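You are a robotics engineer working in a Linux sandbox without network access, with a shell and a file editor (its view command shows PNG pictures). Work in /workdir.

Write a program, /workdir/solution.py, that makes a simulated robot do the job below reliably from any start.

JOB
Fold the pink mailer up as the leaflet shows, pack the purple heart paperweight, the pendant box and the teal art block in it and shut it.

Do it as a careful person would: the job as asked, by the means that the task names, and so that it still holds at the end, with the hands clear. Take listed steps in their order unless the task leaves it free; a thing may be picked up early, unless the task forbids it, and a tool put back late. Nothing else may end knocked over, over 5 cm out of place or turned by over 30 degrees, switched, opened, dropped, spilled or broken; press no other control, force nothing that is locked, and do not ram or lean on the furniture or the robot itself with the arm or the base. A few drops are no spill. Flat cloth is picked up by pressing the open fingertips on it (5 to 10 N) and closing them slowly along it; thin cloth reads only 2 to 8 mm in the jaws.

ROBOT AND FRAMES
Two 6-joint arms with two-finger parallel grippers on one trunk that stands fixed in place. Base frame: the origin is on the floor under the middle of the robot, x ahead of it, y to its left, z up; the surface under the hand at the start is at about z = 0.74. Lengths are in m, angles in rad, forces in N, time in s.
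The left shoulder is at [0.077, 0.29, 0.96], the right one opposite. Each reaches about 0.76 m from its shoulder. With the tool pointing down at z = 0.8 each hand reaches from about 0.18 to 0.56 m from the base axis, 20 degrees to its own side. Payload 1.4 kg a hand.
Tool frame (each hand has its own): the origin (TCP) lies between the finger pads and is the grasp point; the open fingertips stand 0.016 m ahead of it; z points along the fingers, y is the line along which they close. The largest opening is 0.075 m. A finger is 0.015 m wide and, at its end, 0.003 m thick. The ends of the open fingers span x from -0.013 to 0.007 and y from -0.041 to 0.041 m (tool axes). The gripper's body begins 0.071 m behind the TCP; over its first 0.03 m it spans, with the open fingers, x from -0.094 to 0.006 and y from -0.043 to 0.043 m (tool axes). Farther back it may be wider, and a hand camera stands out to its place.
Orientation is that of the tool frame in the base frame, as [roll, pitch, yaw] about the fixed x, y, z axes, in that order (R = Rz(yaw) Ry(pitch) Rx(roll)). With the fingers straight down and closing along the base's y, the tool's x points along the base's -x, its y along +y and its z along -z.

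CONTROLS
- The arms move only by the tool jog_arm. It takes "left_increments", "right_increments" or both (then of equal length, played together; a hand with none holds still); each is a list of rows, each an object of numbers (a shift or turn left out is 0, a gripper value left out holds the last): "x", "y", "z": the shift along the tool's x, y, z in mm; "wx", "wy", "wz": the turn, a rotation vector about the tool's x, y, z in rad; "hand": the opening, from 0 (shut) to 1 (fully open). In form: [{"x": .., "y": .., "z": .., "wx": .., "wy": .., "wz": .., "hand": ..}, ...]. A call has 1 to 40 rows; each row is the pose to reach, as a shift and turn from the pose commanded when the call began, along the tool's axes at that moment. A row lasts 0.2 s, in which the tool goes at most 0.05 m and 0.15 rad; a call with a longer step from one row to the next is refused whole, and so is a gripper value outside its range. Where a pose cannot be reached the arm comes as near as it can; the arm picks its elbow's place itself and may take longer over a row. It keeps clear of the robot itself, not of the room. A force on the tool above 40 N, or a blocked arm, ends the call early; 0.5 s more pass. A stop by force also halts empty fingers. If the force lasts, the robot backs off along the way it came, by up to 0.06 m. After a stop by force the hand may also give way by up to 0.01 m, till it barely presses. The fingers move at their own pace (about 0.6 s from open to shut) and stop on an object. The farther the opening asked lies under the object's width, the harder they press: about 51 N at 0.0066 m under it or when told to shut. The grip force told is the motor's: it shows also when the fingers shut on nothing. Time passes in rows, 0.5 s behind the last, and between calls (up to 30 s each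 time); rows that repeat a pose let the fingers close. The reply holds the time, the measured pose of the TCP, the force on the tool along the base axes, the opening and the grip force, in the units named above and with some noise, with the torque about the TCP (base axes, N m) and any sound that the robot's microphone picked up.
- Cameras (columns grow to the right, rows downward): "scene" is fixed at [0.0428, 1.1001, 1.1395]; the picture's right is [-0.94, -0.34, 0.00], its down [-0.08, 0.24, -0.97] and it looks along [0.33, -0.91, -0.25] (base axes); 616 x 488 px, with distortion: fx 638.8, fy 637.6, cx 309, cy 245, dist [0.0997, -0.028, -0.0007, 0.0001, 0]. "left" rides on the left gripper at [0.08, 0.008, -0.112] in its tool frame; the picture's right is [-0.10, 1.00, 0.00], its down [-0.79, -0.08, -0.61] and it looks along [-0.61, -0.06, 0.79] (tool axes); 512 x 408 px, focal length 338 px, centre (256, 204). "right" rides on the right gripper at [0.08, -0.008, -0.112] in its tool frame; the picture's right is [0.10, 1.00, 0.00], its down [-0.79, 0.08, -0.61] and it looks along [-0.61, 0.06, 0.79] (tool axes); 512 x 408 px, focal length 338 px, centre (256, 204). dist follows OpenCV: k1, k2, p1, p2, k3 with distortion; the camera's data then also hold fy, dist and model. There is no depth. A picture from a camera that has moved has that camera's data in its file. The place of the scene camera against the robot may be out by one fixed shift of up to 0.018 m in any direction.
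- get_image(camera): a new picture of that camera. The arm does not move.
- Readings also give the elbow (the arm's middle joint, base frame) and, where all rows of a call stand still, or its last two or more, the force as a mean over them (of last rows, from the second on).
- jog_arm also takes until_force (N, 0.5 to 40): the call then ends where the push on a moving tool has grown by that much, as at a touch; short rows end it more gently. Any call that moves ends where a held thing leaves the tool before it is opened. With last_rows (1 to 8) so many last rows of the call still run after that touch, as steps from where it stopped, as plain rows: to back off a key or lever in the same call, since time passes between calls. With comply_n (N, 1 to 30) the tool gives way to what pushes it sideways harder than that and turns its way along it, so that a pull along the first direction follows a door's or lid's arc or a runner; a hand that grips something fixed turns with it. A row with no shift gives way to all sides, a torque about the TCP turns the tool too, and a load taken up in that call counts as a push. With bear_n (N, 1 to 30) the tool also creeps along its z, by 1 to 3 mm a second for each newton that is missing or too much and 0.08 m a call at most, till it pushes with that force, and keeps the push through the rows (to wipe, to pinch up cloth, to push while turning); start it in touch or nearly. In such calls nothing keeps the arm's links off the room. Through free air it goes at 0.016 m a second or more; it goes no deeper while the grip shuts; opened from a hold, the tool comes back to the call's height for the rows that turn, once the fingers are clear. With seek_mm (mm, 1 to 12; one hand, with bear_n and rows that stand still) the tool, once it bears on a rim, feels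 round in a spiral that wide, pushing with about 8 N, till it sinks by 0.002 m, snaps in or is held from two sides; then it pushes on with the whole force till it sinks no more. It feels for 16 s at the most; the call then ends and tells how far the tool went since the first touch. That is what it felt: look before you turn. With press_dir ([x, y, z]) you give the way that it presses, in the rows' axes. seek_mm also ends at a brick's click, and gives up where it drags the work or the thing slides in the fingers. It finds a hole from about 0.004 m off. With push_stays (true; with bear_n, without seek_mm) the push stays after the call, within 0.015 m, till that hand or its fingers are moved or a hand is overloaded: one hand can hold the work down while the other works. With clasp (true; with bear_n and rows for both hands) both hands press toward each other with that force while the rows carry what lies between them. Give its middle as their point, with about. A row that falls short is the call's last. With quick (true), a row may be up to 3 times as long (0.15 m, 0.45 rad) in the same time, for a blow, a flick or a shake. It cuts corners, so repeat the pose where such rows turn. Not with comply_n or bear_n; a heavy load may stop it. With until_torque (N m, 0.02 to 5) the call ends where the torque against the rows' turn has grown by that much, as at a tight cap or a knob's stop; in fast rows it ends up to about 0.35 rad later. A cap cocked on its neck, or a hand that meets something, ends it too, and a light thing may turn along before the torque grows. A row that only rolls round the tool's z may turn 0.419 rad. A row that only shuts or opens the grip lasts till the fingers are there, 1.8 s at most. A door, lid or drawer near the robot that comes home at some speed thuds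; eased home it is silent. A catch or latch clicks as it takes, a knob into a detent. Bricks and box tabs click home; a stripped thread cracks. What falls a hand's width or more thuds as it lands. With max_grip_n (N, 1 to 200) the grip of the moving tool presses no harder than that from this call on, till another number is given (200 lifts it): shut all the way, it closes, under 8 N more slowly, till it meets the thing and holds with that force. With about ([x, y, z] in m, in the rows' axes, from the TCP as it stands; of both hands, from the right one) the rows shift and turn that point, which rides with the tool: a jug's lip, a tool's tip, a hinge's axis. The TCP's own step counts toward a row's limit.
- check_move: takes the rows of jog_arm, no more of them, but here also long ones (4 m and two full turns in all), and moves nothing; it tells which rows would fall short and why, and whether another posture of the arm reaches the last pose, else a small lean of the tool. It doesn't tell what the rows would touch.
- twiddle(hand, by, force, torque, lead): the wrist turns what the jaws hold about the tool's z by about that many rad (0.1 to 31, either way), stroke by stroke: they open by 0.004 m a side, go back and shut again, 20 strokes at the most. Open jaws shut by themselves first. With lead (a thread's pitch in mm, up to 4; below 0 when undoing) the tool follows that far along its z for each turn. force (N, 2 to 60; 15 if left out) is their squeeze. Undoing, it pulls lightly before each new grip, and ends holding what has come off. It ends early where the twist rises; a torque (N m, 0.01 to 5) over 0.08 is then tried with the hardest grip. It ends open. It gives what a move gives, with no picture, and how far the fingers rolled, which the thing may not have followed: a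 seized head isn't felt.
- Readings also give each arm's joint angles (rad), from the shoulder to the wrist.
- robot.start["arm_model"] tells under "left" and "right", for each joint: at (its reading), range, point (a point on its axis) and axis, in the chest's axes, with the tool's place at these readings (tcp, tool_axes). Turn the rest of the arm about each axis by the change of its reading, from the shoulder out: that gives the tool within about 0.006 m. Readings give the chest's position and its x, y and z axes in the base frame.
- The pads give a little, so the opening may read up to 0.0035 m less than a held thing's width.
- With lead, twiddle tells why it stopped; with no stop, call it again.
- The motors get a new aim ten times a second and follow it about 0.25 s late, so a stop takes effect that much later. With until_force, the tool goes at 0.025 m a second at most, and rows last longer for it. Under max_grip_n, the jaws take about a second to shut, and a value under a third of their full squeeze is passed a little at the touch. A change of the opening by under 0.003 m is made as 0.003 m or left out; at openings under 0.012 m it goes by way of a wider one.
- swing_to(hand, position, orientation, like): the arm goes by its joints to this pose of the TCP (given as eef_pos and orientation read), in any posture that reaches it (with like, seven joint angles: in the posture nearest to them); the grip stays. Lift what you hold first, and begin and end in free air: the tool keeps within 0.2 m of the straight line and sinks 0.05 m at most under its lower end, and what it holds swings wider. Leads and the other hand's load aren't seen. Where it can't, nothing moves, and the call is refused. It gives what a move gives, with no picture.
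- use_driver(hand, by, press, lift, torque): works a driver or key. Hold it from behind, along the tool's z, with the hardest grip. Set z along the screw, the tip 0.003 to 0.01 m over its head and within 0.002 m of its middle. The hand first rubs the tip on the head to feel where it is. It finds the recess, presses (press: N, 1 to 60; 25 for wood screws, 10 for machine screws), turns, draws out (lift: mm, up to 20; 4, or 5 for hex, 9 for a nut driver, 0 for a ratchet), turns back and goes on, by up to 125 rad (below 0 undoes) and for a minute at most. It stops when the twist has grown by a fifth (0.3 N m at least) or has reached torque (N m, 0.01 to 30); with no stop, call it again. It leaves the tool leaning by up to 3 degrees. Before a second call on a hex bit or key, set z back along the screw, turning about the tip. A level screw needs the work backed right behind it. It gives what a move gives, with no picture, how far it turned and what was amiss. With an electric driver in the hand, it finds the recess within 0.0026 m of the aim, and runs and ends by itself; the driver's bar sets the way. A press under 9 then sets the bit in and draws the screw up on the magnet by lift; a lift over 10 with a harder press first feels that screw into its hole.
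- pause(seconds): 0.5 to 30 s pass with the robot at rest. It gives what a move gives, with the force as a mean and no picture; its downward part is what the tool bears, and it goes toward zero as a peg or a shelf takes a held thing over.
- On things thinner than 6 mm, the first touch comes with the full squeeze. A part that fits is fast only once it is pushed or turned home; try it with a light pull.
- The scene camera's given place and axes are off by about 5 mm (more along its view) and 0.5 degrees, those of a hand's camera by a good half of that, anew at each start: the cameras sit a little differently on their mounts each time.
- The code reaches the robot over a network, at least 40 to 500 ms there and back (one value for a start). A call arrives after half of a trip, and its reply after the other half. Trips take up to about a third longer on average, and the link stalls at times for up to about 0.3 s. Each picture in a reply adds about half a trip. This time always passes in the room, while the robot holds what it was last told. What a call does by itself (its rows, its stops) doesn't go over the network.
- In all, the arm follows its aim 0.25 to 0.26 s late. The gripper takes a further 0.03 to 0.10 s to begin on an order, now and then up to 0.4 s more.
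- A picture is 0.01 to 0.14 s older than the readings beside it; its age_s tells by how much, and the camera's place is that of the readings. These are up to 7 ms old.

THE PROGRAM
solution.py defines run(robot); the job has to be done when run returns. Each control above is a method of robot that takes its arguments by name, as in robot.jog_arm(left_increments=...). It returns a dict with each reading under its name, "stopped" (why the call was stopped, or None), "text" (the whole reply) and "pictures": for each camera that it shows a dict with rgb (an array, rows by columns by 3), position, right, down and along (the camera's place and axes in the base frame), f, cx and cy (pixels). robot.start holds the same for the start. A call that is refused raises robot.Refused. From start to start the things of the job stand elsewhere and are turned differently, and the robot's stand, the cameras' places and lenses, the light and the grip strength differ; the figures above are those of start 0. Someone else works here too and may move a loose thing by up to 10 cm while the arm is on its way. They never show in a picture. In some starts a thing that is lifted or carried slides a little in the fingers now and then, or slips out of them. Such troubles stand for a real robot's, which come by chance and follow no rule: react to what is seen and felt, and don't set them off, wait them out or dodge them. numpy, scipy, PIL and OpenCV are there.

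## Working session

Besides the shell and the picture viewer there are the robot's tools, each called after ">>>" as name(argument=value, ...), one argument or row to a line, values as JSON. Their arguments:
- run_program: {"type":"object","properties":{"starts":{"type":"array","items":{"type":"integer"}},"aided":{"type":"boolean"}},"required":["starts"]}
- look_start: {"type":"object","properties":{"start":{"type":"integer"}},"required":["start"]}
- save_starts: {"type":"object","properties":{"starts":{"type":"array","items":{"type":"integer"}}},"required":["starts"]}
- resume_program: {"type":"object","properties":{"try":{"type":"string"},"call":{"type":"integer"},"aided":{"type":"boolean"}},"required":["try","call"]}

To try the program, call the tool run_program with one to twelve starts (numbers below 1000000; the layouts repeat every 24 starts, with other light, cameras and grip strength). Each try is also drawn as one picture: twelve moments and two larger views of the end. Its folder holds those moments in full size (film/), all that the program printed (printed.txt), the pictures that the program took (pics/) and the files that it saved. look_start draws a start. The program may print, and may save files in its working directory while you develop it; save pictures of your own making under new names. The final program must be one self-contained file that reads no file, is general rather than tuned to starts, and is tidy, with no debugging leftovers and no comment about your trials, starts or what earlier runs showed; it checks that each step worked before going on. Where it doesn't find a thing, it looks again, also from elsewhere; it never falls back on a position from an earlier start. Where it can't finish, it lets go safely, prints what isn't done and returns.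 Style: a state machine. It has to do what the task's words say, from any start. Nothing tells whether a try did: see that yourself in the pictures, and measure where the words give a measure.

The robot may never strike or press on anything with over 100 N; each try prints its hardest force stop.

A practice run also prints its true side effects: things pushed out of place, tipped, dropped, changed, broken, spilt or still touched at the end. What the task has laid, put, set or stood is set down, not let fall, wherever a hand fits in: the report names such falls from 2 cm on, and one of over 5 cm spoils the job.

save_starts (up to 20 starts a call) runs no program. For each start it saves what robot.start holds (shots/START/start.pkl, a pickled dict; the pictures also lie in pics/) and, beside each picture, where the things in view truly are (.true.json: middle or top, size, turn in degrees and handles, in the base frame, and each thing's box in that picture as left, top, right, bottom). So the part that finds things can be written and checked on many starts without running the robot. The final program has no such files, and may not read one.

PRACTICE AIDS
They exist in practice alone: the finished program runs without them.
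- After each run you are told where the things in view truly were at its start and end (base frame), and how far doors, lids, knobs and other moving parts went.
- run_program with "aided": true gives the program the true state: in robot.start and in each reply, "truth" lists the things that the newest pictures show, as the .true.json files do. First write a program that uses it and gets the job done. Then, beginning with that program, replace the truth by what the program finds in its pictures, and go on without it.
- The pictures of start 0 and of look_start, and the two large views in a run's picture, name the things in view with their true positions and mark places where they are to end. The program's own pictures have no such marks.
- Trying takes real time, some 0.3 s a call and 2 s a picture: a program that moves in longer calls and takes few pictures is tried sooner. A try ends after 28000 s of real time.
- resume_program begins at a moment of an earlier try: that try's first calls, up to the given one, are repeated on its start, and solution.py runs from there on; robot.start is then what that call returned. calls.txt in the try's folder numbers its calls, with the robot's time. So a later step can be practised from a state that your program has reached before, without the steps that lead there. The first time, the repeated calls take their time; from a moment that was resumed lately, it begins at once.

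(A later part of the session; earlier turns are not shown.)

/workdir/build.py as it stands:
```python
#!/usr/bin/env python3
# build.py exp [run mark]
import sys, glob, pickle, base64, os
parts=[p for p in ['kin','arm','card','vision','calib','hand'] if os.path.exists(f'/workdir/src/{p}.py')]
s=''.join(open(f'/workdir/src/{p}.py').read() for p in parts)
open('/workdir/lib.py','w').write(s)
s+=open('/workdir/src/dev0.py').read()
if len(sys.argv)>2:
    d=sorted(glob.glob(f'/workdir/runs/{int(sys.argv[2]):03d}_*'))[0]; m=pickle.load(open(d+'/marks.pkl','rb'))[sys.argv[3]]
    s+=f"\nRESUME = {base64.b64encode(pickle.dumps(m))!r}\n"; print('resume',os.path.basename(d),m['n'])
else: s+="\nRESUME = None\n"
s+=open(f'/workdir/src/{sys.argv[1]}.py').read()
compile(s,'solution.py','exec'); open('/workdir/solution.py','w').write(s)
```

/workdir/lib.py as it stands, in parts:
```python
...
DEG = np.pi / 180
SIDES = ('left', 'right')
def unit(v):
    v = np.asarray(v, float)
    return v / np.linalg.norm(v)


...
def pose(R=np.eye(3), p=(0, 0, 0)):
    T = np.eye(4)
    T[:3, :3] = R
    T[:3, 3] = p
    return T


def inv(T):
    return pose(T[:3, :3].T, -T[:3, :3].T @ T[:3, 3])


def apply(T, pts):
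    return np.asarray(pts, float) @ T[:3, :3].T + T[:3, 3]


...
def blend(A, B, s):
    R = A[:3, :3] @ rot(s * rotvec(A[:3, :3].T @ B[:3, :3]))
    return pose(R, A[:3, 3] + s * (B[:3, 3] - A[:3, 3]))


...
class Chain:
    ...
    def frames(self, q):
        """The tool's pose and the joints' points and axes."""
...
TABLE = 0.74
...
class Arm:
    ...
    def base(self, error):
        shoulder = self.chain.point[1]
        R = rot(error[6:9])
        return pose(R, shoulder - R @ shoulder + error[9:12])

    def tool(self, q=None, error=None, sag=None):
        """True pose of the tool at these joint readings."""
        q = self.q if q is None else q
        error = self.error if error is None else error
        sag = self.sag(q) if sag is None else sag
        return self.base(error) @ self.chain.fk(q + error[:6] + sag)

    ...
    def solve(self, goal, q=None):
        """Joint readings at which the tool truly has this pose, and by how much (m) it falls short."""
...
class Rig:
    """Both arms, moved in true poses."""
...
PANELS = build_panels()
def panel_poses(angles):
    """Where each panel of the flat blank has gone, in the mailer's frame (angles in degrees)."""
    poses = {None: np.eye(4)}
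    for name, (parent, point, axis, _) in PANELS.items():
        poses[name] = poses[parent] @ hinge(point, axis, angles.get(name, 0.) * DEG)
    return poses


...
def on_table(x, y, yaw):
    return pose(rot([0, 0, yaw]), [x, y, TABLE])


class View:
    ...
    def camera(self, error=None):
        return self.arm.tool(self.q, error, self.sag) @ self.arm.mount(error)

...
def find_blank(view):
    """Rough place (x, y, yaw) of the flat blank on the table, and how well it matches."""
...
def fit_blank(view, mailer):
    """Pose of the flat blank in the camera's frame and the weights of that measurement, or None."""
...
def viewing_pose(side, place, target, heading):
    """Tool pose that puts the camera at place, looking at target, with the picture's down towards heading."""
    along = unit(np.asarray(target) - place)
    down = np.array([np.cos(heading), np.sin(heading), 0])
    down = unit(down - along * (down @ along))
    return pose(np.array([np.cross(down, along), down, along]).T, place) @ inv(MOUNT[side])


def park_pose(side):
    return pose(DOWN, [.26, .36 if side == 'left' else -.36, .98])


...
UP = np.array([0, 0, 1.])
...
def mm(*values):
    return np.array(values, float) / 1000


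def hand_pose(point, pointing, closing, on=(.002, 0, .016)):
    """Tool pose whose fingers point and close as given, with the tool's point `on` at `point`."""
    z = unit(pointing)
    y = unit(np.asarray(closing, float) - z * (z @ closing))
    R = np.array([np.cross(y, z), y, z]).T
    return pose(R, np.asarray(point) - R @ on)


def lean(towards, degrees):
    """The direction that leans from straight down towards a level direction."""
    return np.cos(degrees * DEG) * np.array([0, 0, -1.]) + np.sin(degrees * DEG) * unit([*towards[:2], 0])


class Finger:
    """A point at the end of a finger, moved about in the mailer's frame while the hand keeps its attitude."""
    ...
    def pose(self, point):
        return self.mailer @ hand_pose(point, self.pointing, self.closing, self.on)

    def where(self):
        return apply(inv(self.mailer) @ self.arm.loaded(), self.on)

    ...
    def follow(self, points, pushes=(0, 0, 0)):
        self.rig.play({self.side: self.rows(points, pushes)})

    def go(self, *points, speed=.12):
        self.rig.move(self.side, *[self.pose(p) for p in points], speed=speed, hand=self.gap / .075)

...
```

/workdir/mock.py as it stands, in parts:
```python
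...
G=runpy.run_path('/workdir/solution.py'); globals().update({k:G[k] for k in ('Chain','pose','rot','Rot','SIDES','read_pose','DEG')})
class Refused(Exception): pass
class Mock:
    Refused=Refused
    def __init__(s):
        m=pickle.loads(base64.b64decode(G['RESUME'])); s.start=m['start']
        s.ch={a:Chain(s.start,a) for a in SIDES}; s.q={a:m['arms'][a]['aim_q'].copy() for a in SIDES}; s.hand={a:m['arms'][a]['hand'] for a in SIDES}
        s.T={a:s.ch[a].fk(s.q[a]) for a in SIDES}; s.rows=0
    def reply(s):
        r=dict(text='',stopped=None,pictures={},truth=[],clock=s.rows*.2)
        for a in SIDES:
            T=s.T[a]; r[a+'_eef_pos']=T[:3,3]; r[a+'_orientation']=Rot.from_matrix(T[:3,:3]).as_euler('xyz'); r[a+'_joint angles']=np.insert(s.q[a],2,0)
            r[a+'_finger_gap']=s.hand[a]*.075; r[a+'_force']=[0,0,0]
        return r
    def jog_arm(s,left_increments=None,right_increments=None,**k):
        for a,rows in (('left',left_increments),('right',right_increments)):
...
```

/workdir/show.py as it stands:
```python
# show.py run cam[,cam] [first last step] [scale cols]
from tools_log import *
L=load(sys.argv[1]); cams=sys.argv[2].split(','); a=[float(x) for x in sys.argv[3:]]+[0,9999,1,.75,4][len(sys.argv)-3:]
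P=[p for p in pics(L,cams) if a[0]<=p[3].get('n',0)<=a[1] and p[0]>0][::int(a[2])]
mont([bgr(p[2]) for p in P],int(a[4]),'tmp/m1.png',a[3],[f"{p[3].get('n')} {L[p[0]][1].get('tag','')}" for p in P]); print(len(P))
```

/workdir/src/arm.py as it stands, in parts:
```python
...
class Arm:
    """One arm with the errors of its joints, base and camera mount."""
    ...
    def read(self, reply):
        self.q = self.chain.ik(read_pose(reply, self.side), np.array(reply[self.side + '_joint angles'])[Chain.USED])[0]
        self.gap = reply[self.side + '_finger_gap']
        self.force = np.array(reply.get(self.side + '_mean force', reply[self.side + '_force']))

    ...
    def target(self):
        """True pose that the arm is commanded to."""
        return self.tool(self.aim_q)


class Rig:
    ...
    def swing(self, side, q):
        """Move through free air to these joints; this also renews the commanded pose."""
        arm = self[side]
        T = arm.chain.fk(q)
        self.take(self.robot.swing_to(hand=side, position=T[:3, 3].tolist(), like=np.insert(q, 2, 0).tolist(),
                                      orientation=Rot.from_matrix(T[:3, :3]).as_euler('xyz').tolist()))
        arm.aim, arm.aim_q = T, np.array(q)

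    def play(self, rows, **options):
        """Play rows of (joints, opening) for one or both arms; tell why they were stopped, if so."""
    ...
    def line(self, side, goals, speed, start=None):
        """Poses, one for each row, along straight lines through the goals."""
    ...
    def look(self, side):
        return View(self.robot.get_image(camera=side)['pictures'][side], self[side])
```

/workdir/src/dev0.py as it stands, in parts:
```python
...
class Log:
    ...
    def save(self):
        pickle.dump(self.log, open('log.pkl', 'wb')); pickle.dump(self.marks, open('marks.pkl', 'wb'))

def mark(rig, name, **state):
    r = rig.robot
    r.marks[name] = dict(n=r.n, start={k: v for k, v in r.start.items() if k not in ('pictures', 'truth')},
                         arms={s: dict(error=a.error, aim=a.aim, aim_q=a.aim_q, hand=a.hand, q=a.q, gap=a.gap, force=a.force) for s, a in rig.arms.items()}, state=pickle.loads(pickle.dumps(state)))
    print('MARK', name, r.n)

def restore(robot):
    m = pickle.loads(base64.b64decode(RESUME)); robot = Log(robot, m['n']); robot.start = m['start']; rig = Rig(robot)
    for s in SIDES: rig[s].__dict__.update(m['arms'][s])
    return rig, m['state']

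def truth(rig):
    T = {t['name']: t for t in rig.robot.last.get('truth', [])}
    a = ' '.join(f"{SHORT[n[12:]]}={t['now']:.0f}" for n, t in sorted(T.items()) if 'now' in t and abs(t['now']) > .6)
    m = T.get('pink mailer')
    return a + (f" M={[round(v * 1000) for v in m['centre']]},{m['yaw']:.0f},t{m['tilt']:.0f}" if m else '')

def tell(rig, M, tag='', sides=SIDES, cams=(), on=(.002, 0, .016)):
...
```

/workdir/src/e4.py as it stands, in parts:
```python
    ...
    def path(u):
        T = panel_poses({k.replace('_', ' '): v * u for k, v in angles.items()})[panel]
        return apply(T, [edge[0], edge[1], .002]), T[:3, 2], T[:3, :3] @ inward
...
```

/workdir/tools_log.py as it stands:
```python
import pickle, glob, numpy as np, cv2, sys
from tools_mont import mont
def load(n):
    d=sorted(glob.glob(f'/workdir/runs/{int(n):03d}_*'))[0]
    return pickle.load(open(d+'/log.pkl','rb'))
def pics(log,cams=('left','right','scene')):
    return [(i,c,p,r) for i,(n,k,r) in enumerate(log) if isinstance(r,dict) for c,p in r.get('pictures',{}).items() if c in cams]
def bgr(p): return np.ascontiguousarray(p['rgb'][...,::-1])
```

View /workdir/tmp/m1.png

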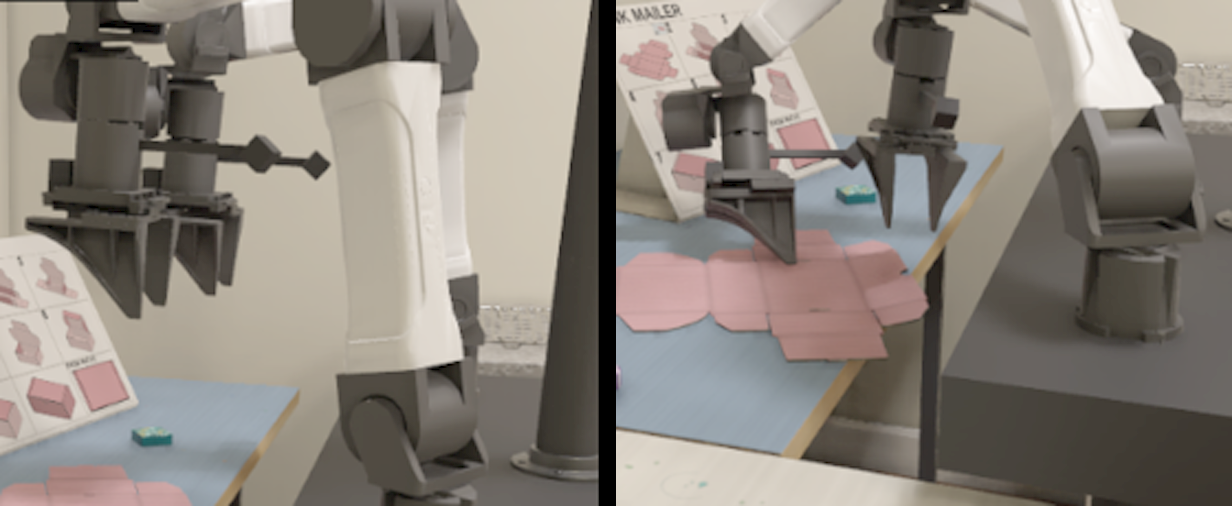

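```bash
cd /workdir && cat > geo.py <<'E'
# offline clearance model
from lib import *
from scipy.spatial import cKDTree
def gripper_points(gap):
    P=[];tag=[]
    zs=np.r_[16,14,12,9,6,3,0,np.arange(-4,-61,-4)]
    for z in zs:
        xmin=np.interp(-z,[-16,0,20,40,52,60],[2,-15,-40,-63,-95,-95]); t=np.interp(-z,[-16,-14,0,10,20,40,52,60],[1.5,3,5,8,13,23,36,38])
        for g in (1,-1):
            for x in np.linspace(xmin,5,max(2,int((5-xmin)/5)+1)):
                for y in np.linspace(0,t,max(2,int(t/6)+1)): P.append((x,g*(gap*500+y),z)); tag.append('tip' if z>=0 else 'finger')
    for z in (-60,-72,-85):
        for x in np.linspace(-94,6,15):
            for y in np.linspace(-43,43,13): P.append((x,y,z)); tag.append('palm')
    for z in np.arange(-90,-176,-8):
        for a in np.arange(0,6.28,.3): P.append((-44+30*np.cos(a),30*np.sin(a),z)); tag.append('motor')
    for x in np.arange(-14,80,6):
        for d in ((5,0),(-5,0),(0,5),(0,-5)): P.append((x,d[0],-112+d[1])); tag.append('stalk')
    for x in (74,88,102):
        for y in (-20,-10,0,10,20):
            for z in (-128,-116,-104): P.append((x,y,z)); tag.append('cam')
    return np.array(P)/1000,np.array(tag)
SPH=np.array([unit(v) for v in np.random.RandomState(0).randn(80,3)])
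def arm_points(arm,q,gap):
    T=arm.tool(q); P,tag=gripper_points(gap); P=[apply(T,P)]; tag=list(tag)
    _,pts,ax=arm.chain.frames(q+arm.error[:6]); pts=apply(arm.base(arm.error),pts)
    for a,b,r,n in ((pts[1],pts[2],.04,'upper'),(pts[2],pts[3],.04,'fore'),(pts[3],pts[4],.04,'wrist'),(pts[4],pts[4]+ax[4]*.045,.035,'j5'),(pts[4],pts[4]-ax[4]*.03,.03,'j5')):
        for s in np.linspace(0,1,8): P.append(a+s*(b-a)+r*SPH); tag+=[n]*len(SPH)
    return np.vstack(P),np.array(tag)
def poly_dist(p2,outline):
    a=outline; b=np.roll(outline,-1,0); d=b-a
    t=np.clip(((p2[:,None]-a)*d).sum(-1)/(d*d).sum(-1),0,1)
    dist=np.linalg.norm(p2[:,None]-a-t[...,None]*d,axis=-1).min(1)
    x,y=p2[:,0:1],p2[:,1:2]
    ins=(((a[:,1]>y)!=(b[:,1]>y))&(x<(b[:,0]-a[:,0])*(y-a[:,1])/(b[:,1]-a[:,1]+1e-12)+a[:,0])).sum(1)%2==1
    return np.where(ins,0,dist)
def panel_clear(P,tag,M,angles,skip=('tip',),limit=.012):
    out=[]; keep=~np.isin(tag,skip); P=P[keep]; tag=tag[keep]
    for n,T in panel_poses(angles).items():
        if n is None: continue
        L=apply(inv(M@T),P); near=np.abs(L[:,2]-.0015)<limit+.002
        if not near.any(): continue
        d=np.hypot(poly_dist(L[near,:2],PANELS[n][3]),np.maximum(np.abs(L[near,2]-.0015)-.0015,0))
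        if d.min()<limit: out.append(f"{n}~{tag[near][d.argmin()]}:{d.min()*1e3:.0f}")
    z=P[:,2][~np.isin(tag,('upper',))]-TABLE
    if z.min()<limit: out.append(f"table~{tag[~np.isin(tag,('upper',))][z.argmin()]}:{z.min()*1e3:.0f}")
    return out
def arm_clear(A,B):
    d,i=cKDTree(B[0]).query(A[0]); k=d.argmin(); return d[k],A[1][k],B[1][i[k]]
def margins(arm,q): return np.minimum(q-arm.chain.range[:,0],arm.chain.range[:,1]-q)/DEG
def draw(sets,M,angles,out='tmp/m1.png',s=1100):
    im=np.full((520,1500,3),255,'u1'); Mi=inv(M)
    views=[((0,1),(250,330)),((1,2),(750,470)),((0,2),(1250,470))]
    for (i,j),(ox,oy) in views:
        def px(p): return np.c_[ox+s*p[:,i],oy-s*p[:,j]].astype('i4')
        for P,c in zip(sets,((200,80,0),(0,140,0))):
            u=px(apply(Mi,P)); ok=(np.abs(u[:,0]-ox)<248)&(u[:,1]>=0)&(u[:,1]<520); im[u[ok,1],u[ok,0]]=c
        for n,T in panel_poses(angles).items():
            if n: cv2.polylines(im,[px(apply(T,np.c_[PANELS[n][3],np.full(len(PANELS[n][3]),.0015)]))],True,(120,60,255),1)
    cv2.imwrite(out,im)
def ideal_rig(start=0):
    import pickle
    class R: pass
    R.start=pickle.load(open(f'/workdir/shots/{start}/start.pkl','rb'))
    return Rig(R)
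E
cat > tmp/t1.py <<'E'
from geo import *
np.set_printoptions(precision=0,suppress=True,linewidth=200)
rig=ideal_rig(); L,R=rig['left'],rig['right']
def sol(a,T):
    best=None
    for q0 in (a.chain.at,):
        q,s=a.solve(T,q0)
    return q,s
for place in ((.39,-.08,-30),(.39,-.08,-15),(.39,-.05,-45),(.39,-.05,0)):
    M=on_table(place[0],place[1],place[2]*DEG); print(place)
    qh,s=sol(R,M@hand_pose(mm(45,-35,3),lean([-.4,1],35),[-1,-.4,0])); H=arm_points(R,qh,0); print(' hold',s.round(3),margins(R,qh))
    for th,le in ((0,-6),(30,0),(60,10),(90,38)):
        e=mm(-97,51.5+55.5*np.cos(th*DEG),1.5+55.5*np.sin(th*DEG))
        T=M@hand_pose(e,lean(Y,le),-Y,(.0035,-.015,.012 if th else .016))
        for cl,sg in ((Y,1),(-Y,-1)):
            T=M@hand_pose(e,lean(Y,le),cl,(.0035,sg*.015,.012 if th else .016)); q,s=sol(L,T)
            if s<.003: break
        A=arm_points(L,q,.03); d=arm_clear(A,H)
        print('  notch',th,sg,round(s,3),margins(L,q),panel_clear(*A,M,{'back':th}),round(d[0]*1e3),d[1:])
    for th,le in ((57,55),(70,52),(90,35),(122,3)):
        e=mm(-50,51.5+48*np.cos(th*DEG)+3*np.sin(th*DEG),1.5+48*np.sin(th*DEG)-3*np.cos(th*DEG))
        T=M@hand_pose(e,lean(-Y,le),Y); q,s=sol(L,T); A=arm_points(L,q,0); d=arm_clear(A,H)
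        print('  behind',th,round(s,3),margins(L,q),panel_clear(*A,M,{'back':th}),round(d[0]*1e3),d[1:],'hold:',panel_clear(*H,M,{'back':th}))
E
./py tmp/t1.py
```

```text
(0.39, -0.08, -30)
 hold 0.0 [157.  84.  57.  77.  56.  57.]
  notch 0 1 0.0 [136.  70.  86.  46.  82. 111.] [] 60 (np.str_('finger'), np.str_('finger'))
  notch 30 1 0.0 [132.  72.  83.  40.  88. 107.] ['lid~finger:9', 'wingL~finger:9'] 40 (np.str_('finger'), np.str_('finger'))
  notch 60 1 0.0 [126.  70.  76.  32.  78. 101.] ['lid~finger:4', 'wingL~finger:4'] 10 (np.str_('finger'), np.str_('finger'))
  notch 90 1 0.0 [114.  49.  45.   4.  55.  83.] ['lid~finger:3', 'wingL~finger:3'] 1 (np.str_('palm'), np.str_('finger'))
  behind 57 0.0 [151.  52.  60.  26.  34. 104.] ['back~finger:11', 'lid~finger:0', 'tuck~palm:0'] 101 (np.str_('finger'), np.str_('finger')) hold: []
  behind 70 0.0 [149.  55.  63.  29.  36. 108.] ['lid~palm:5'] 88 (np.str_('finger'), np.str_('finger')) hold: []
  behind 90 0.0 [142.  63.  68.  35.  53. 117.] ['lid~finger:8'] 52 (np.str_('finger'), np.str_('finger')) hold: []
  behind 122 0.0 [128.  61.  58.  27.  85. 103.] ['lid~finger:8'] 1 (np.str_('finger'), np.str_('finger')) hold: ['lid~finger:0', 'tuck~palm:0', 'wingR~palm:0']
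(0.39, -0.08, -15)
 hold 0.0 [157.  78.  70.  60.  53.  39.]
  notch 0 1 0.0 [133.  75.  77.  52.  83.  93.] [] 60 (np.str_('finger'), np.str_('finger'))
  notch 30 1 0.0 [130.  75.  84.  43.  88.  90.] ['lid~finger:9', 'wingL~finger:9'] 40 (np.str_('finger'), np.str_('finger'))
  notch 60 1 0.0 [124.  70.  76.  29.  80.  84.] ['lid~finger:4', 'wingL~finger:4'] 10 (np.str_('finger'), np.str_('finger'))
  notch 90 -1 0.294 [110.  76.  86.   8.  64.   0.] ['wingL~finger:0'] 90 (np.str_('fore'), np.str_('fore'))
  behind 57 0.0 [151.  69.  77.  66.  33. 106.] ['back~finger:11', 'lid~finger:0', 'tuck~palm:0'] 101 (np.str_('finger'), np.str_('finger')) hold: []
  behind 70 0.0 [149.  71.  77.  65.  37. 103.] ['lid~palm:5'] 88 (np.str_('finger'), np.str_('finger')) hold: []
  behind 90 0.0 [141.  74.  83.  56.  54.  98.] ['lid~finger:8'] 52 (np.str_('finger'), np.str_('finger')) hold: []
  behind 122 0.0 [128.  64.  63.  30.  85.  87.] ['lid~finger:8'] 1 (np.str_('finger'), np.str_('finger')) hold: ['lid~finger:0', 'tuck~palm:0', 'wingR~palm:0']
(0.39, -0.05, -45)
 hold 0.0 [150.  88.  48.  84.  64.  80.]
  notch 0 1 0.0 [141.  67.  81.  41.  82. 105.] [] 60 (np.str_('finger'), np.str_('finger'))
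  notch 30 1 0.0 [137.  71.  82.  40.  88. 109.] ['lid~finger:9', 'wingL~finger:9'] 40 (np.str_('finger'), np.str_('finger'))
  notch 60 1 0.0 [131.  74.  83.  39.  78. 115.] ['lid~finger:4', 'wingL~finger:4'] 10 (np.str_('finger'), np.str_('finger'))
  notch 90 1 0.0 [117.  66.  78.  32.  51. 104.] ['lid~finger:3', 'wingL~finger:3'] 1 (np.str_('j5'), np.str_('wrist'))
  behind 57 0.039 [152.  39.  34.   7.  39.  82.] ['back~finger:11', 'lid~finger:0', 'tuck~palm:0'] 100 (np.str_('finger'), np.str_('finger')) hold: []
  behind 70 0.038 [151.  40.  33.   7.  41.  85.] ['lid~palm:4'] 88 (np.str_('finger'), np.str_('finger')) hold: []
  behind 90 0.0 [145.  50.  44.  11.  55.  98.] ['lid~finger:8'] 52 (np.str_('finger'), np.str_('finger')) hold: []
  behind 122 0.0 [131.  64.  63.  28.  85. 115.] ['lid~finger:8'] 1 (np.str_('finger'), np.str_('finger')) hold: ['lid~finger:0', 'tuck~palm:0', 'wingR~palm:0']
(0.39, -0.05, 0)
 hold 0.0 [152.  69.  86.  45.  53.  27.]
  notch 0 1 0.0 [133.  81.  65.  59.  83.  77.] [] 57 (np.str_('j5'), np.str_('palm'))
  notch 30 1 0.0 [130.  81.  73.  48.  88.  75.] ['lid~finger:9', 'wingL~finger:9'] 40 (np.str_('finger'), np.str_('finger'))
  notch 60 1 0.0 [125.  74.  83.  30.  81.  69.] ['lid~finger:4', 'wingL~finger:4'] 10 (np.str_('finger'), np.str_('finger'))
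  notch 90 -1 0.038 [107.  52.  52.   0.  74.   9.] [] 7 (np.str_('cam'), np.str_('palm'))
  behind 57 0.0 [153.  80.  51.  79.  38.  85.] ['back~finger:11', 'lid~finger:0', 'tuck~palm:0'] 101 (np.str_('finger'), np.str_('finger')) hold: []
  behind 70 0.0 [150.  82.  53.  82.  41.  84.] ['lid~palm:5'] 88 (np.str_('finger'), np.str_('finger')) hold: []
  behind 90 0.0 [143.  84.  63.  74.  58.  82.] ['lid~finger:8'] 52 (np.str_('finger'), np.str_('finger')) hold: []
  behind 122 0.0 [129.  71.  76.  37.  86.  74.] ['lid~finger:8'] 1 (np.str_('finger'), np.str_('finger')) hold: ['lid~finger:0', 'tuck~palm:0', 'wingR~palm:0']
```

```bash
cd /workdir
./py - <<'E'
s=open('/workdir/mock.py').read()
s=s.replace("class Refused(Exception): pass","""class Refused(Exception): pass
sys.path.insert(0,'/workdir'); import geo""")
s=s.replace("        s.T={a:s.ch","        s.arms={a:geo.Arm(s.start,a) for a in SIDES}\n        for a in SIDES: s.arms[a].error=m['arms'][a]['error']\n        s.T={a:s.ch")
s=s.replace("    def reply(s):\n","""    def reply(s):
        d=geo.arm_clear(*[geo.arm_points(s.arms[a],s.q[a],s.hand[a]*.075) for a in SIDES])
        if d[0]<.025: print('   ! arms',round(d[0]*1e3),str(d[1]),str(d[2]))
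        for a in SIDES:
            m=geo.margins(s.arms[a],s.q[a])
            if m.min()<4: print('   ! joint',a,np.round(m))
""")
open('/workdir/mock.py','w').write(s)
E
cat > src/e7.py <<'E'

def pry(f, edge, inward, r, P, Fp, top, down=3):
    e = np.array([edge[0], edge[1], 0]); out = e - .004 * inward
    f.go(out + .03 * UP, out + .006 * UP)
    f.follow([out + .003 * UP, out, out], [[0, 0, 0], [0, 0, 0], [0, 0, -6]])
    e[2] = f.where()[2]
    f.follow([e - d * inward for d in (.004, .002, 0, 0, 0)], [-down * UP + P * k * inward for k in (0, .3, .6, 1, 1)])
    tell(f.rig, f.mailer, 'preload', [f.side], on=f.on)
    aa = np.linspace(0, top * DEG, 6)[1:, None]
    t, n = inward * np.cos(aa) - UP * np.sin(aa), inward * np.sin(aa) + UP * np.cos(aa)
    f.follow(e + r * inward - r * t, P * t * np.linspace(1, .5, 5)[:, None] + Fp * aa / aa[-1] * n)
    tell(f.rig, f.mailer, 'lifted', [f.side], [f.side], on=f.on)

def run(robot):
    rig, st = restore(robot); place = st['place']
    try:
        M = on_table(*place)
        f = Finger(rig, 'left', M, lean(-Y, 3), -X, 0, (.005, 0, .016))
        f.swing(mm(-107, 200, 60))
        pry(f, mm(-107, 193.5), -Y, .084, 5, .5, 24)
        for th, la, dep in ((10, 25, 0), (20, 28, 3), (30, 28, 6), (45, 28, 9), (60, 28, 12), (75, 28, 12), (90, 28, 12)):
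            p = apply(panel_poses(dict(back=th, lid=la))['lid'], mm(-107, 193.5, 0)) - mm(0, 0, dep)
            f.follow([(p + f.where()) / 2, p, p], [0, -1.5, 0]); tell(rig, M, f'{th} {p*1e3}', ['left'], ['scene'], on=f.on)
        mark(rig, 'back90', place=place)
    finally:
        rig.robot.save()
E
./py build.py e7 20 hold && ./py mock.py
```

```text
resume 020_start0 50
   ! joint left [159.  45.  25.   4.  85.  77.]Traceback (most recent call last):
  File "/workdir/mock.py", line 43, in <module>
    G['run'](Mock())
    ~~~~~~~~^^^^^^^^
  File "/workdir/solution.py", line 675, in run
    pry(f, mm(-107, 193.5), -Y, .084, 5, .5, 24)
    ~~~^^^^^^^^^^^^^^^^^^^^^^^^^^^^^^^^^^^^^^^^^
  File "/workdir/solution.py", line 659, in pry
    f.go(out + .03 * UP, out + .006 * UP)
    ~~~~^^^^^^^^^^^^^^^^^^^^^^^^^^^^^^^^^
  File "/workdir/solution.py", line 594, in go
    self.rig.move(self.side, *[self.pose(p) for p in points], speed=speed, hand=self.gap / .075)
    ~~~~~~~~~~~~~^^^^^^^^^^^^^^^^^^^^^^^^^^^^^^^^^^^^^^^^^^^^^^^^^^^^^^^^^^^^^^^^^^^^^^^^^^^^^^^
  File "/workdir/solution.py", line 269, in move
    return self.play({side: self.rows(side, self.line(side, goals, speed), hand)}, **options)
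                            ~~~~~~~~~^^^^^^^^^^^^^^^^^^^^^^^^^^^^^^^^^^^^^^^^^^^
  File "/workdir/solution.py", line 252, in rows
    raise Failure(f'the {side} hand cannot reach {np.round(T[:3, 3], 3)} (short by {short:.3f})')
<run_path>.Failure: the left hand cannot reach [0.5 0.1 0.8] (short by 0.007)
```

```bash
cd /workdir && cat > src/dev1.py <<'E'

def drag(rig, M, M2, N=5):
    F = {'left': (Finger(rig, 'left', M, lean(X, 8), -X), mm(-120, 0, 3)), 'right': (Finger(rig, 'right', M, lean(-X, 8), -X), mm(120, 0, 3))}
    for f, p in F.values():
        f.swing(p + .06 * UP); f.go(p + .006 * UP)
    rig.play({s: f.rows([p + .003 * UP, p, p], [[0, 0, 0], [0, 0, -N / 2], [0, 0, -N]]) for s, (f, p) in F.items()})
    rows = {}
    for s, (f, p) in F.items():
        way = unit(apply(M2, p) - apply(M, p))
        poses = [pose(p=apply(blend(M, M2, u), p) - apply(M, p)) @ f.pose(p) for u in np.linspace(0, 1, 14)]
        rows[s] = rig.rows(s, poses + poses[-1:] * 2, 0., [-N * UP + .55 * N * way] * 14 + [-N * UP, 0 * UP])
    rig.play(rows)
    rig.play({s: rig.rows(s, rig.line(s, [pose(p=[0, 0, .08]) @ rig[s].target()], .12)) for s in SIDES})

def park(rig, side):
    rig.swing(side, rig[side].solve(park_pose(side), rig[side].chain.at)[0])

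def relook(rig, side, place):
    rig.swing(side, rig[side].solve(viewing_pose(side, [*(place[:2] + [-.12, .03]), TABLE + .3], apply(on_table(*place), [0, .05, 0]), 0), rig[side].chain.at)[0])
    view = rig.look(side)
    if not view: return place
    T = view.camera() @ fit_blank(view, on_table(*find_blank(view)[0]))[0]
    return np.array([T[0, 3], T[1, 3], np.arctan2(T[1, 0], T[0, 0])])

def hold(rig, side, M, p, pointing, closing, N=22, gap=0.):
    h = Finger(rig, side, M, pointing, closing, gap)
    h.swing(p + .05 * UP); h.go(p + .006 * UP); h.follow([p + .003 * UP, p, p, p], [[0, 0, -N * k] for k in (0, .33, .66, 1)]); tell(rig, M, 'hold', [side])
    return h

def pry(f, edge, inward, r, P, Fp, top, down=3, end=1):
    e = np.array([edge[0], edge[1], 0]); out = e - .004 * inward
    f.go(out + .03 * UP, out + .006 * UP)
    f.follow([out + .003 * UP, out, out], [[0, 0, 0], [0, 0, 0], [0, 0, -6]])
    e[2] = f.where()[2]
    f.follow([e - d * inward for d in (.004, .002, 0, 0, 0)], [-down * UP + P * k * inward for k in (0, .3, .6, 1, 1)])
    tell(f.rig, f.mailer, 'preload', [f.side], on=f.on)
    aa = np.linspace(0, top * DEG, 6)[1:, None]
    t, n = inward * np.cos(aa) - UP * np.sin(aa), inward * np.sin(aa) + UP * np.cos(aa)
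    f.follow(e + r * inward - r * t, P * t * np.linspace(1, end, 5)[:, None] + Fp * aa / aa[-1] * n)
    tell(f.rig, f.mailer, 'lifted', [f.side], [f.side], on=f.on)
E
sed -i "s#s+=open('/workdir/src/dev0.py').read()#s+=open('/workdir/src/dev0.py').read()+open('/workdir/src/dev1.py').read()#" build.py
cat > src/e7.py <<'E'

def run(robot):
    rig, st = restore(robot); place = st['place']
    try:
        goal = np.array([.38, -.08, -35 * DEG])
        drag(rig, on_table(*place), on_table(*goal))
        park(rig, 'right')
        place = relook(rig, 'left', goal); print('dragged', place * [1e3, 1e3, 1 / DEG], truth(rig)); park(rig, 'left'); mark(rig, 'std', place=place)
        M = on_table(*place)
        hold(rig, 'right', M, mm(80, -25, 3), lean([-1, .3], 35), [-1, .3, 0]); mark(rig, 'hold', place=place)
        f = Finger(rig, 'left', M, lean(-Y, 3), -X, 0, (.005, 0, .016))
        f.swing(mm(-107, 200, 60))
        pry(f, mm(-107, 193.5), -Y, .084, 5, .5, 24, end=.5)
        for th, la, dep in ((10, 25, 0), (20, 28, 3), (30, 28, 6), (45, 28, 9), (60, 28, 12), (75, 28, 12), (90, 28, 12)):
            p = apply(panel_poses(dict(back=th, lid=la))['lid'], mm(-107, 193.5, 0)) - mm(0, 0, dep)
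            f.follow([(p + f.where()) / 2, p, p], [0, -1.5, 0]); tell(rig, M, f'{th} {p*1e3}', ['left'], ['scene'], on=f.on)
        mark(rig, 'back90', place=place)
    finally:
        rig.robot.save()
E
./py - <<'E'
s=open('/workdir/mock.py').read()
s=s.replace("G['run'](Mock())","""gl=G['run'].__globals__
gl['Rig'].look=lambda self,side: None
G['run'](Mock())""")
open('/workdir/mock.py','w').write(s)
E
./py build.py e7 20 cal && ./py mock.py
```

```text
resume 020_start0 36
   ! joint left [127.  60.  34.   0.  80.  66.]
dragged [380. -80. -35.] 
MARK std 46
49 hold  r:[119.6 -21.1 -39.8] d[-0. -0.  0.] P[-0.  0. -0.] g0.0 
MARK hold 49
53 preload  l:[-112.4  178.7   -4.8] d[-0. -0.  0.] P[ 0. -0. -0.] g0.0 
55 lifted  l:[-109.2  178.3   29.7] d[-0. -0.  0.] P[-0.  0.  0.] g0.0 
57 10 [-107.   178.3   58.6]  l:[-108.1  173.3   59.7] d[-0. -0. -0.] P[-0.  0.  0.] g0.0 
59 20 [-107.   163.3   79.8]  l:[-108.   158.4   80.9] d[-0. -0. -0.] P[-0.  0.  0.] g0.0 
61 30 [-107.   147.5   95. ]  l:[-107.8  142.7   96.2] d[-0. -0. -0.] P[-0.  0.  0.] g0.0 
63 45 [-107.   118.5  113.4]  l:[-107.6  113.7  114.7] d[-0. -0. -0.] P[-0.  0.  0.] g0.0 
65 60 [-107.    84.9  123.6]  l:[-107.3   80.2  124.9] d[-0. -0. -0.] P[-0.  0.  0.] g0.0 
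67 75 [-107.    49.   127.7]  l:[-107.    44.4  129.1] d[-0.  0. -0.] P[-0.  0.  0.] g0.0 
69 90 [-107.    13.3  122.4]  l:[-106.7    8.6  123.8] d[-0.  0. -0.] P[-0.  0.  0.] g0.0 
MARK back90 69
```

>>> resume_program(
  try="020_start0",
  call=36,
  aided=true,
)

```text
start 0: the program ran to its end; ended at 82 s after 34 calls; force stops 0; side effects: mailer is still touched; picture: runs/021_start0/film.png
truly, at the start (base frame, m): pink mailer middle [0.405, -0.06, 0.741], turned -68.0 degrees; purple heart paperweight middle [0.484, 0.293, 0.748], turned 101.0 degrees; pink mailer inside top [0.408, -0.058, 0.743], turned -68.0 degrees; pendant box middle [0.691, 0.121, 0.748], turned 87.0 degrees; teal art block middle [0.436, -0.408, 0.748], turned 35.0 degrees; pink mailer front wall middle [0.33, -0.089, 0.741], turned to 0.0 degrees (shut 90.0, open 0.0); pink mailer right front ear middle [0.371, -0.189, 0.741], turned to -0.0 degrees (shut 90.0, open 0.0); pink mailer left inner wall middle [0.337, 0.109, 0.741], turned to -0.0 degrees (shut 90.0, open 0.0); pink mailer left wall top middle [0.349, 0.08, 0.741], turned to -0.0 degrees (shut 90.0, open 0.0); pink mailer left outer wall middle [0.361, 0.05, 0.741], turned to -0.0 degrees (shut 90.0, open 0.0); pink mailer left front ear middle [0.291, 0.011, 0.741], turned to -0.0 degrees (shut 90.0, open 0.0); pink mailer right outer wall middle [0.448, -0.169, 0.741], turned to -0.0 degrees (shut 90.0, open 0.0); pink mailer right wall top middle [0.46, -0.199, 0.741], turned to -0.0 degrees (shut 90.0, open 0.0); pink mailer left back ear middle [0.438, 0.069, 0.741], turned to 0.0 degrees (shut 90.0, open 0.0); pink mailer right inner wall middle [0.472, -0.228, 0.741], turned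 to -0.0 degrees (shut 90.0, open 0.0); pink mailer back wall middle [0.479, -0.03, 0.741], turned to -0.0 degrees (shut 90.0, open 0.0)
truly, at the end (base frame, m): pink mailer middle [0.372, -0.078, 0.741], turned -40.0 degrees; purple heart paperweight middle [0.484, 0.293, 0.748], turned 101.0 degrees; pink mailer inside top [0.374, -0.075, 0.743], turned -40.0 degrees; pendant box middle [0.691, 0.121, 0.748], turned 87.0 degrees; teal art block middle [0.436, -0.408, 0.748], turned 35.0 degrees; pink mailer right outer wall middle [0.462, -0.153, 0.742], turned to 0.8 degrees (shut 90.0, open 0.0); pink mailer right front ear middle [0.403, -0.207, 0.742], turned to 0.6 degrees (shut 90.0, open 0.0); pink mailer right wall top middle [0.487, -0.174, 0.742], turned to 0.2 degrees (shut 90.0, open 0.0); pink mailer right inner wall middle [0.511, -0.194, 0.743], turned to -0.0 degrees (shut 90.0, open 0.0); pink mailer right back ear middle [0.505, -0.086, 0.742], turned to 0.2 degrees (shut 90.0, open 0.0); pink mailer front wall middle [0.32, -0.139, 0.742], turned to 0.2 degrees (shut 90.0, open 0.0); pink mailer left outer wall middle [0.282, -0.003, 0.742], turned to -0.0 degrees (shut 90.0, open 0.0); pink mailer back wall middle [0.423, -0.016, 0.742], turned to 0.1 degrees (shut 90.0, open 0.0); pink mailer left wall top middle [0.257, 0.018, 0.742], turned to 0.6 degrees (shut 90.0, open 0.0); pink mailer left back ear middle [0.34, 0.052, 0.742], turned to 0.1 degrees (shut 90.0, open 0.0); pink mailer left inner wall middle [0.233, 0.038, 0.742], turned to -0.0 degrees (shut 90.0, open 0.0)
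truly, parts that move: pink mailer front wall turns from 90 (shut) to 0 (open) degrees: 0 at the start, 0 to 0.2 on the way, 0.2 at the end; pink mailer right front ear turns from 90 (shut) to 0 (open) degrees: -0 at the start, -0 to 0.6 on the way, 0.6 at the end; pink mailer left inner wall turns from 90 (shut) to 0 (open) degrees: -0 at the start, -0 to -0 on the way, -0 at the end; pink mailer left wall top turns from 90 (shut) to 0 (open) degrees: -0 at the start, -0 to 0.6 on the way, 0.6 at the end; pink mailer left outer wall turns from 90 (shut) to 0 (open) degrees: -0 at the start, -0.2 to -0 on the way, -0 at the end; pink mailer left front ear turns from 90 (shut) to 0 (open) degrees: -0 at the start, -0 to -0 on the way, 0 at the end; pink mailer right outer wall turns from 90 (shut) to 0 (open) degrees: -0 at the start, -0 to 0.9 on the way, 0.8 at the end; pink mailer right wall top turns from 90 (shut) to 0 (open) degrees: -0 at the start, -0 to 0.2 on the way, 0.2 at the end
dragged [386.6 -79.7 -41.9]  M=[375, -77, 742],-41,t0
MARK std 47
50 hold  r:[ 77.1 -24.7   6.2] d[-41.   -2.5  44.4] P[  0.6  -0.  -20.1] g0.0  M=[375, -77, 741],-41,t0
MARK hold 50
54 preload  l:[-107.8  193.1    0.9] d[ 5.3 16.  -0.1] P[ 0.2 -4.4 -2.8] g0.0  M=[375, -77, 741],-41,t0
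56 lifted  l:[-111.2  179.4   33.2] d[-1.7  1.7 -3.2] P[0.2 0.1 2.3] g0.0 wL=1 oR=1 M=[372, -78, 741],-40,t0
58 10 [-107.   178.3   58.6]  l:[-109.   172.2   57.7] d[-0.6 -0.7 -1.9] P[-0.1  0.6  1.9] g0.0 wL=1 oR=1 M=[372, -78, 741],-40,t0
60 20 [-107.   163.3   79.8]  l:[-108.7  157.5   78.2] d[-0.4 -0.6 -2.6] P[-0.1  0.8  2.8] g0.0 wL=1 oR=1 M=[372, -78, 741],-40,t0
62 30 [-107.   147.5   95. ]  l:[-108.4  142.6   93.8] d[-0.2  0.3 -2.3] P[-0.   0.4  1.7] g0.0 wL=1 oR=1 M=[372, -78, 741],-40,t0
64 45 [-107.   118.5  113.4]  l:[-107.3  114.4  112.7] d[ 0.7  0.9 -1.9] P[-0.1  0.2  1.1] g0.0 wL=1 oR=1 M=[372, -78, 741],-40,t0
66 60 [-107.    84.9  123.6]  l:[-106.4   81.5  122.6] d[ 1.4  1.5 -2.2] P[-0.3  0.3  1.6] g0.0 wL=1 oR=1 M=[372, -78, 741],-40,t0
68 75 [-107.    49.   127.7]  l:[-106.9   44.8  126.7] d[ 0.6  0.6 -2.3] P[-0.   0.2  1. ] g0.0 oR=1 M=[372, -78, 741],-40,t0
70 90 [-107.    13.3  122.4]  l:[-108.2    9.3  122.2] d[-0.9  0.7 -1.5] P[ 0.3 -0.1 -0. ] g0.0 oR=1 M=[372, -78, 741],-40,t0
MARK back90 70
```

```bash
cd /workdir && ./py show.py 21 left,scene 54 58 1 1.0 3
```

```text
2
```

View /workdir/tmp/m1.png

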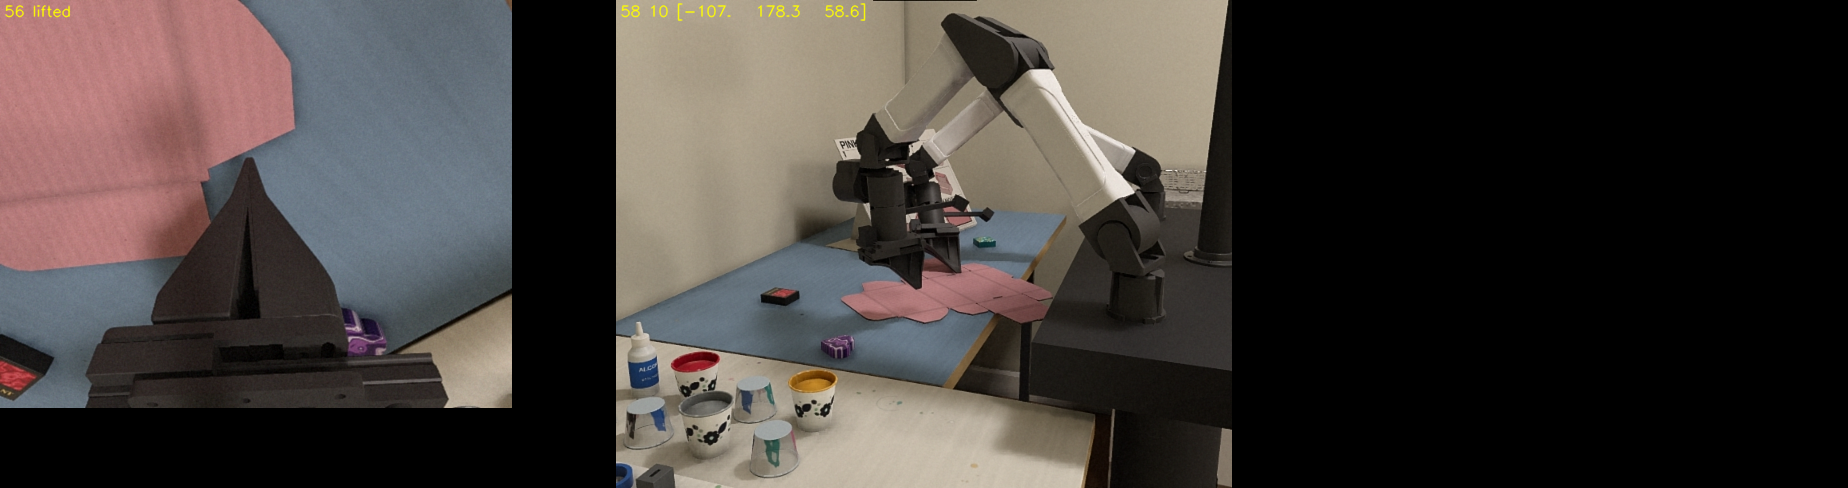

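```bash
cd /workdir
cat > tmp/t2.py <<'E'
from geo import *
np.set_printoptions(precision=0,suppress=True,linewidth=200)
rig=ideal_rig(); L,R=rig['left'],rig['right']
for place in ((.386,-.08,-42),(.39,-.08,-20),(.39,-.04,-10),(.39,0,0),(.39,-.04,10)):
    M=on_table(place[0],place[1],place[2]*DEG); print(place)
    qh,s=R.solve(M@hand_pose(mm(0,-35,3),lean(Y,40),Y),R.chain.at); H=arm_points(R,qh,0); print(' hold',s.round(3),margins(R,qh))
    q,s=L.solve(M@hand_pose(mm(0,262,0),lean(-Y,6),Y),L.chain.at); print(' pry',s.round(3),margins(L,q))
    for th,la,tu in ((0,0,35),(20,10,10),(45,10,-10),(90,10,-20),(122,10,-25)):
        A=dict(back=th,lid=la,tuck=tu); P=panel_poses(A)['tuck']
        T=M@P@hand_pose(mm(0,247,1.5),-Y,UP); q,s=L.solve(T,q); B=arm_points(L,q,.003); d=arm_clear(B,H)
        print('  ',th,round(s,3),margins(L,q),panel_clear(*B,M,A,('tip','finger')),round(d[0]*1e3),str(d[1]),str(d[2]),'hold:',panel_clear(*H,M,A))
E
./py tmp/t2.py
```

```text
(0.386, -0.08, -42)
 hold 0.0 [157.  87.  29.  54.  68.  53.]
 pry 0.054 [153.  38.  23.  12.  82.  96.]
   0 0.227 [152.  28.  23.   5.  22.   0.] ['table~cam:-66'] 285 tip tip hold: ['floor~finger:11', 'front~finger:11']
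   20 0.219 [154.  37.  23.   3.  23.   0.] [] 288 tip tip hold: ['floor~finger:11', 'front~finger:11']
   45 0.259 [160.  35.  13.   0.  31.   0.] [] 256 tip tip hold: ['floor~finger:11', 'front~finger:11']
   90 0.153 [130.  81.  59.   7.  78.   0.] [] 148 finger j5 hold: ['floor~finger:11', 'front~finger:11']
   122 0.091 [109.  64.  39.   0.  73.   0.] [] 7 j5 fore hold: ['floor~finger:11', 'front~finger:11']
(0.39, -0.08, -20)
 hold 0.0 [159.  82.  46.  79.  54.  80.]
 pry 0.0 [157.  57.  61.  32.  82. 114.]
   0 0.204 [147.   0.   0.   0.  38.   0.] ['table~palm:-154'] 305 tip tip hold: ['floor~finger:11', 'front~finger:11']
   20 0.284 [150.   0.   0.   0.  39.   0.] ['table~palm:-155'] 285 tip tip hold: ['floor~finger:11', 'front~finger:11']
   45 0.35 [157.   0.   0.   0.  39.   0.] ['table~palm:-155'] 241 tip tip hold: ['floor~finger:11', 'front~finger:11']
   90 0.493 [142.   0.   0.   0.  54.   0.] ['table~palm:-160'] 67 cam tip hold: ['floor~finger:11', 'front~finger:11']
   122 0.565 [122.   0.   0.   0.  78.   0.] ['floor~fore:0', 'front~wrist:1', 'back~fore:0', 'lid~fore:0', 'back earL~fore:2', 'outerL~fore:4', 'wingL~fore:0', 'table~palm:-161'] 1 wrist tip hold: ['floor~finger:11', 'front~finger:11']
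(0.39, -0.04, -10)
 hold 0.0 [157.  77.  57.  88.  53.  85.]
 pry 0.0 [158.  69.  86.  45.  82. 118.]
   0 0.079 [139.  68.  71.  38.  37.   0.] [] 262 tip tip hold: ['floor~finger:11', 'front~finger:11']
   20 0.1 [143.  85.  66.  34.  40.   0.] [] 256 tip palm hold: ['floor~finger:11', 'front~finger:11']
   45 0.133 [152.  98.  63.  34.  43.   0.] [] 224 tip palm hold: ['floor~finger:11', 'front~finger:11']
   90 0.225 [136. 101.  81.  24.  79.   0.] [] 116 cam fore hold: ['floor~finger:11', 'front~finger:11']
   122 0.308 [110.  34.   0.   0.  52.   0.] ['tuck~palm:0'] 1 j5 fore hold: ['floor~finger:11', 'front~finger:11']
(0.39, 0, 0)
 hold 0.0 [152.  71.  71.  77.  51.  91.]
 pry 0.0 [151.  79.  69.  54.  82. 115.]
   0 0.081 [130.  76.  53.  48.  37.   0.] [] 262 tip tip hold: ['floor~finger:11', 'front~finger:11']
   20 0.105 [135.  95.  49.  42.  40.   0.] [] 256 tip palm hold: ['floor~finger:11', 'front~finger:11']
   45 0.144 [145.  97.  47.  41.  43.   0.] [] 225 tip palm hold: ['floor~finger:11', 'front~finger:11']
   90 0.242 [139.  96.  70.  27.  80.   0.] [] 121 cam fore hold: ['floor~finger:11', 'front~finger:11']
   122 0.333 [112.  40.  15.   0.  48.   0.] ['tuck~palm:0'] 1 wrist fore hold: ['floor~finger:11', 'front~finger:11']
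(0.39, -0.04, 10)
 hold 0.0 [157.  67.  80.  59.  48. 110.]
 pry 0.0 [158.  86.  55.  62.  82.  98.]
   0 0.149 [136.  84.  24.  85.  33.   0.] ['table~palm:2'] 263 tip tip hold: ['floor~finger:11', 'front~finger:11']
   20 0.174 [143.  96.  22.  75.  38.   0.] [] 262 tip palm hold: ['floor~finger:11', 'front~finger:11']
   45 0.214 [155.  81.  25.  67.  45.   0.] [] 239 tip palm hold: ['floor~finger:11', 'front~finger:11']
   90 0.284 [132.  97.  70.  30.  82.   0.] [] 125 cam fore hold: ['floor~finger:11', 'front~finger:11']
   122 0.319 [106.  36.   0.   0.  35.   0.] [] 1 wrist fore hold: ['floor~finger:11', 'front~finger:11']
```

```bash
cd /workdir && sed -i 's/hand_pose(mm(0,247,1.5),-Y,UP)/hand_pose(mm(0,247,1.5),-Y,-UP)/' tmp/t2.py && ./py tmp/t2.py | sed "s/hold: \['floor~finger:11', 'front~finger:11'\]//"
```

```text
(0.386, -0.08, -42)
 hold 0.0 [157.  87.  29.  54.  68.  53.]
 pry 0.054 [153.  38.  23.  12.  82.  96.]
   0 0.106 [159.  33.  23.  10.  43.  73.] [] 250 tip tip 
   20 0.092 [160.  42.  23.   9.  45.  78.] [] 250 tip tip 
   45 0.08 [155.  48.  23.   9.  47.  86.] [] 227 tip palm 
   90 0.046 [132.  59.  23.   8.  78. 117.] [] 116 finger j5 
   122 0.052 [113.  54.  23.   9.  72. 100.] [] 2 finger j5 
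(0.39, -0.08, -20)
 hold 0.0 [159.  82.  46.  79.  54.  80.]
 pry 0.0 [157.  57.  61.  32.  82. 114.]
   0 0.036 [151.  27.  14.   0.  36.  91.] [] 279 tip tip 
   20 0.0 [154.  48.  37.   2.  40.  98.] [] 269 tip tip 
   45 0.0 [160.  59.  43.   5.  43. 108.] [] 234 tip palm 
   90 0.067 [134.  48.   0.   0.  79.  98.] [] 122 tip palm 
   122 0.074 [117.  42.   0.   0.  74.  81.] [] 23 tip palm 
(0.39, -0.04, -10)
 hold 0.0 [157.  77.  57.  88.  53.  85.]
 pry 0.0 [158.  69.  86.  45.  82. 118.]
   0 0.0 [143.  54.  70.  25.  35.  94.] [] 273 tip tip 
   20 0.0 [147.  68.  75.  23.  39. 101.] [] 269 tip tip 
   45 0.0 [154.  78.  76.  23.  43. 113.] [] 234 tip palm 
   90 0.0 [138.  67.  35.   1.  79.  92.] [] 137 tip palm 
   122 0.073 [121.  43.   0.   0.  75.  75.] [] 9 palm wrist 
(0.39, 0, 0)
 hold 0.0 [152.  71.  71.  77.  51.  91.]
 pry 0.0 [151.  79.  69.  54.  82. 115.]
   0 0.0 [135.  65.  80.  39.  35.  96.] [] 273 tip tip 
   20 0.0 [139.  80.  76.  35.  39. 104.] [] 269 tip tip 
   45 0.0 [147.  90.  77.  34.  43. 117.] [] 234 tip palm 
   90 0.0 [142.  81.  60.  13.  79.  86.] [] 137 tip palm 
   122 0.074 [126.  55.  23.   8.  77.  69.] [] 1 finger wrist 
(0.39, -0.04, 10)
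 hold 0.0 [157.  67.  80.  59.  48. 110.]
 pry 0.0 [158.  86.  55.  62.  82.  98.]
   0 0.0 [139.  79.  50.  74.  33. 117.] [] 273 tip tip 
   20 0.0 [144.  95.  50.  63.  38. 109.] [] 269 tip tip 
   45 0.0 [154. 102.  56.  57.  45.  97.] [] 234 tip palm 
   90 0.0 [137.  79.  57.  14.  81.  72.] [] 131 palm fore 
   122 0.063 [125.  49.  12.   0.  79.  59.] [] 22 palm fore 
```

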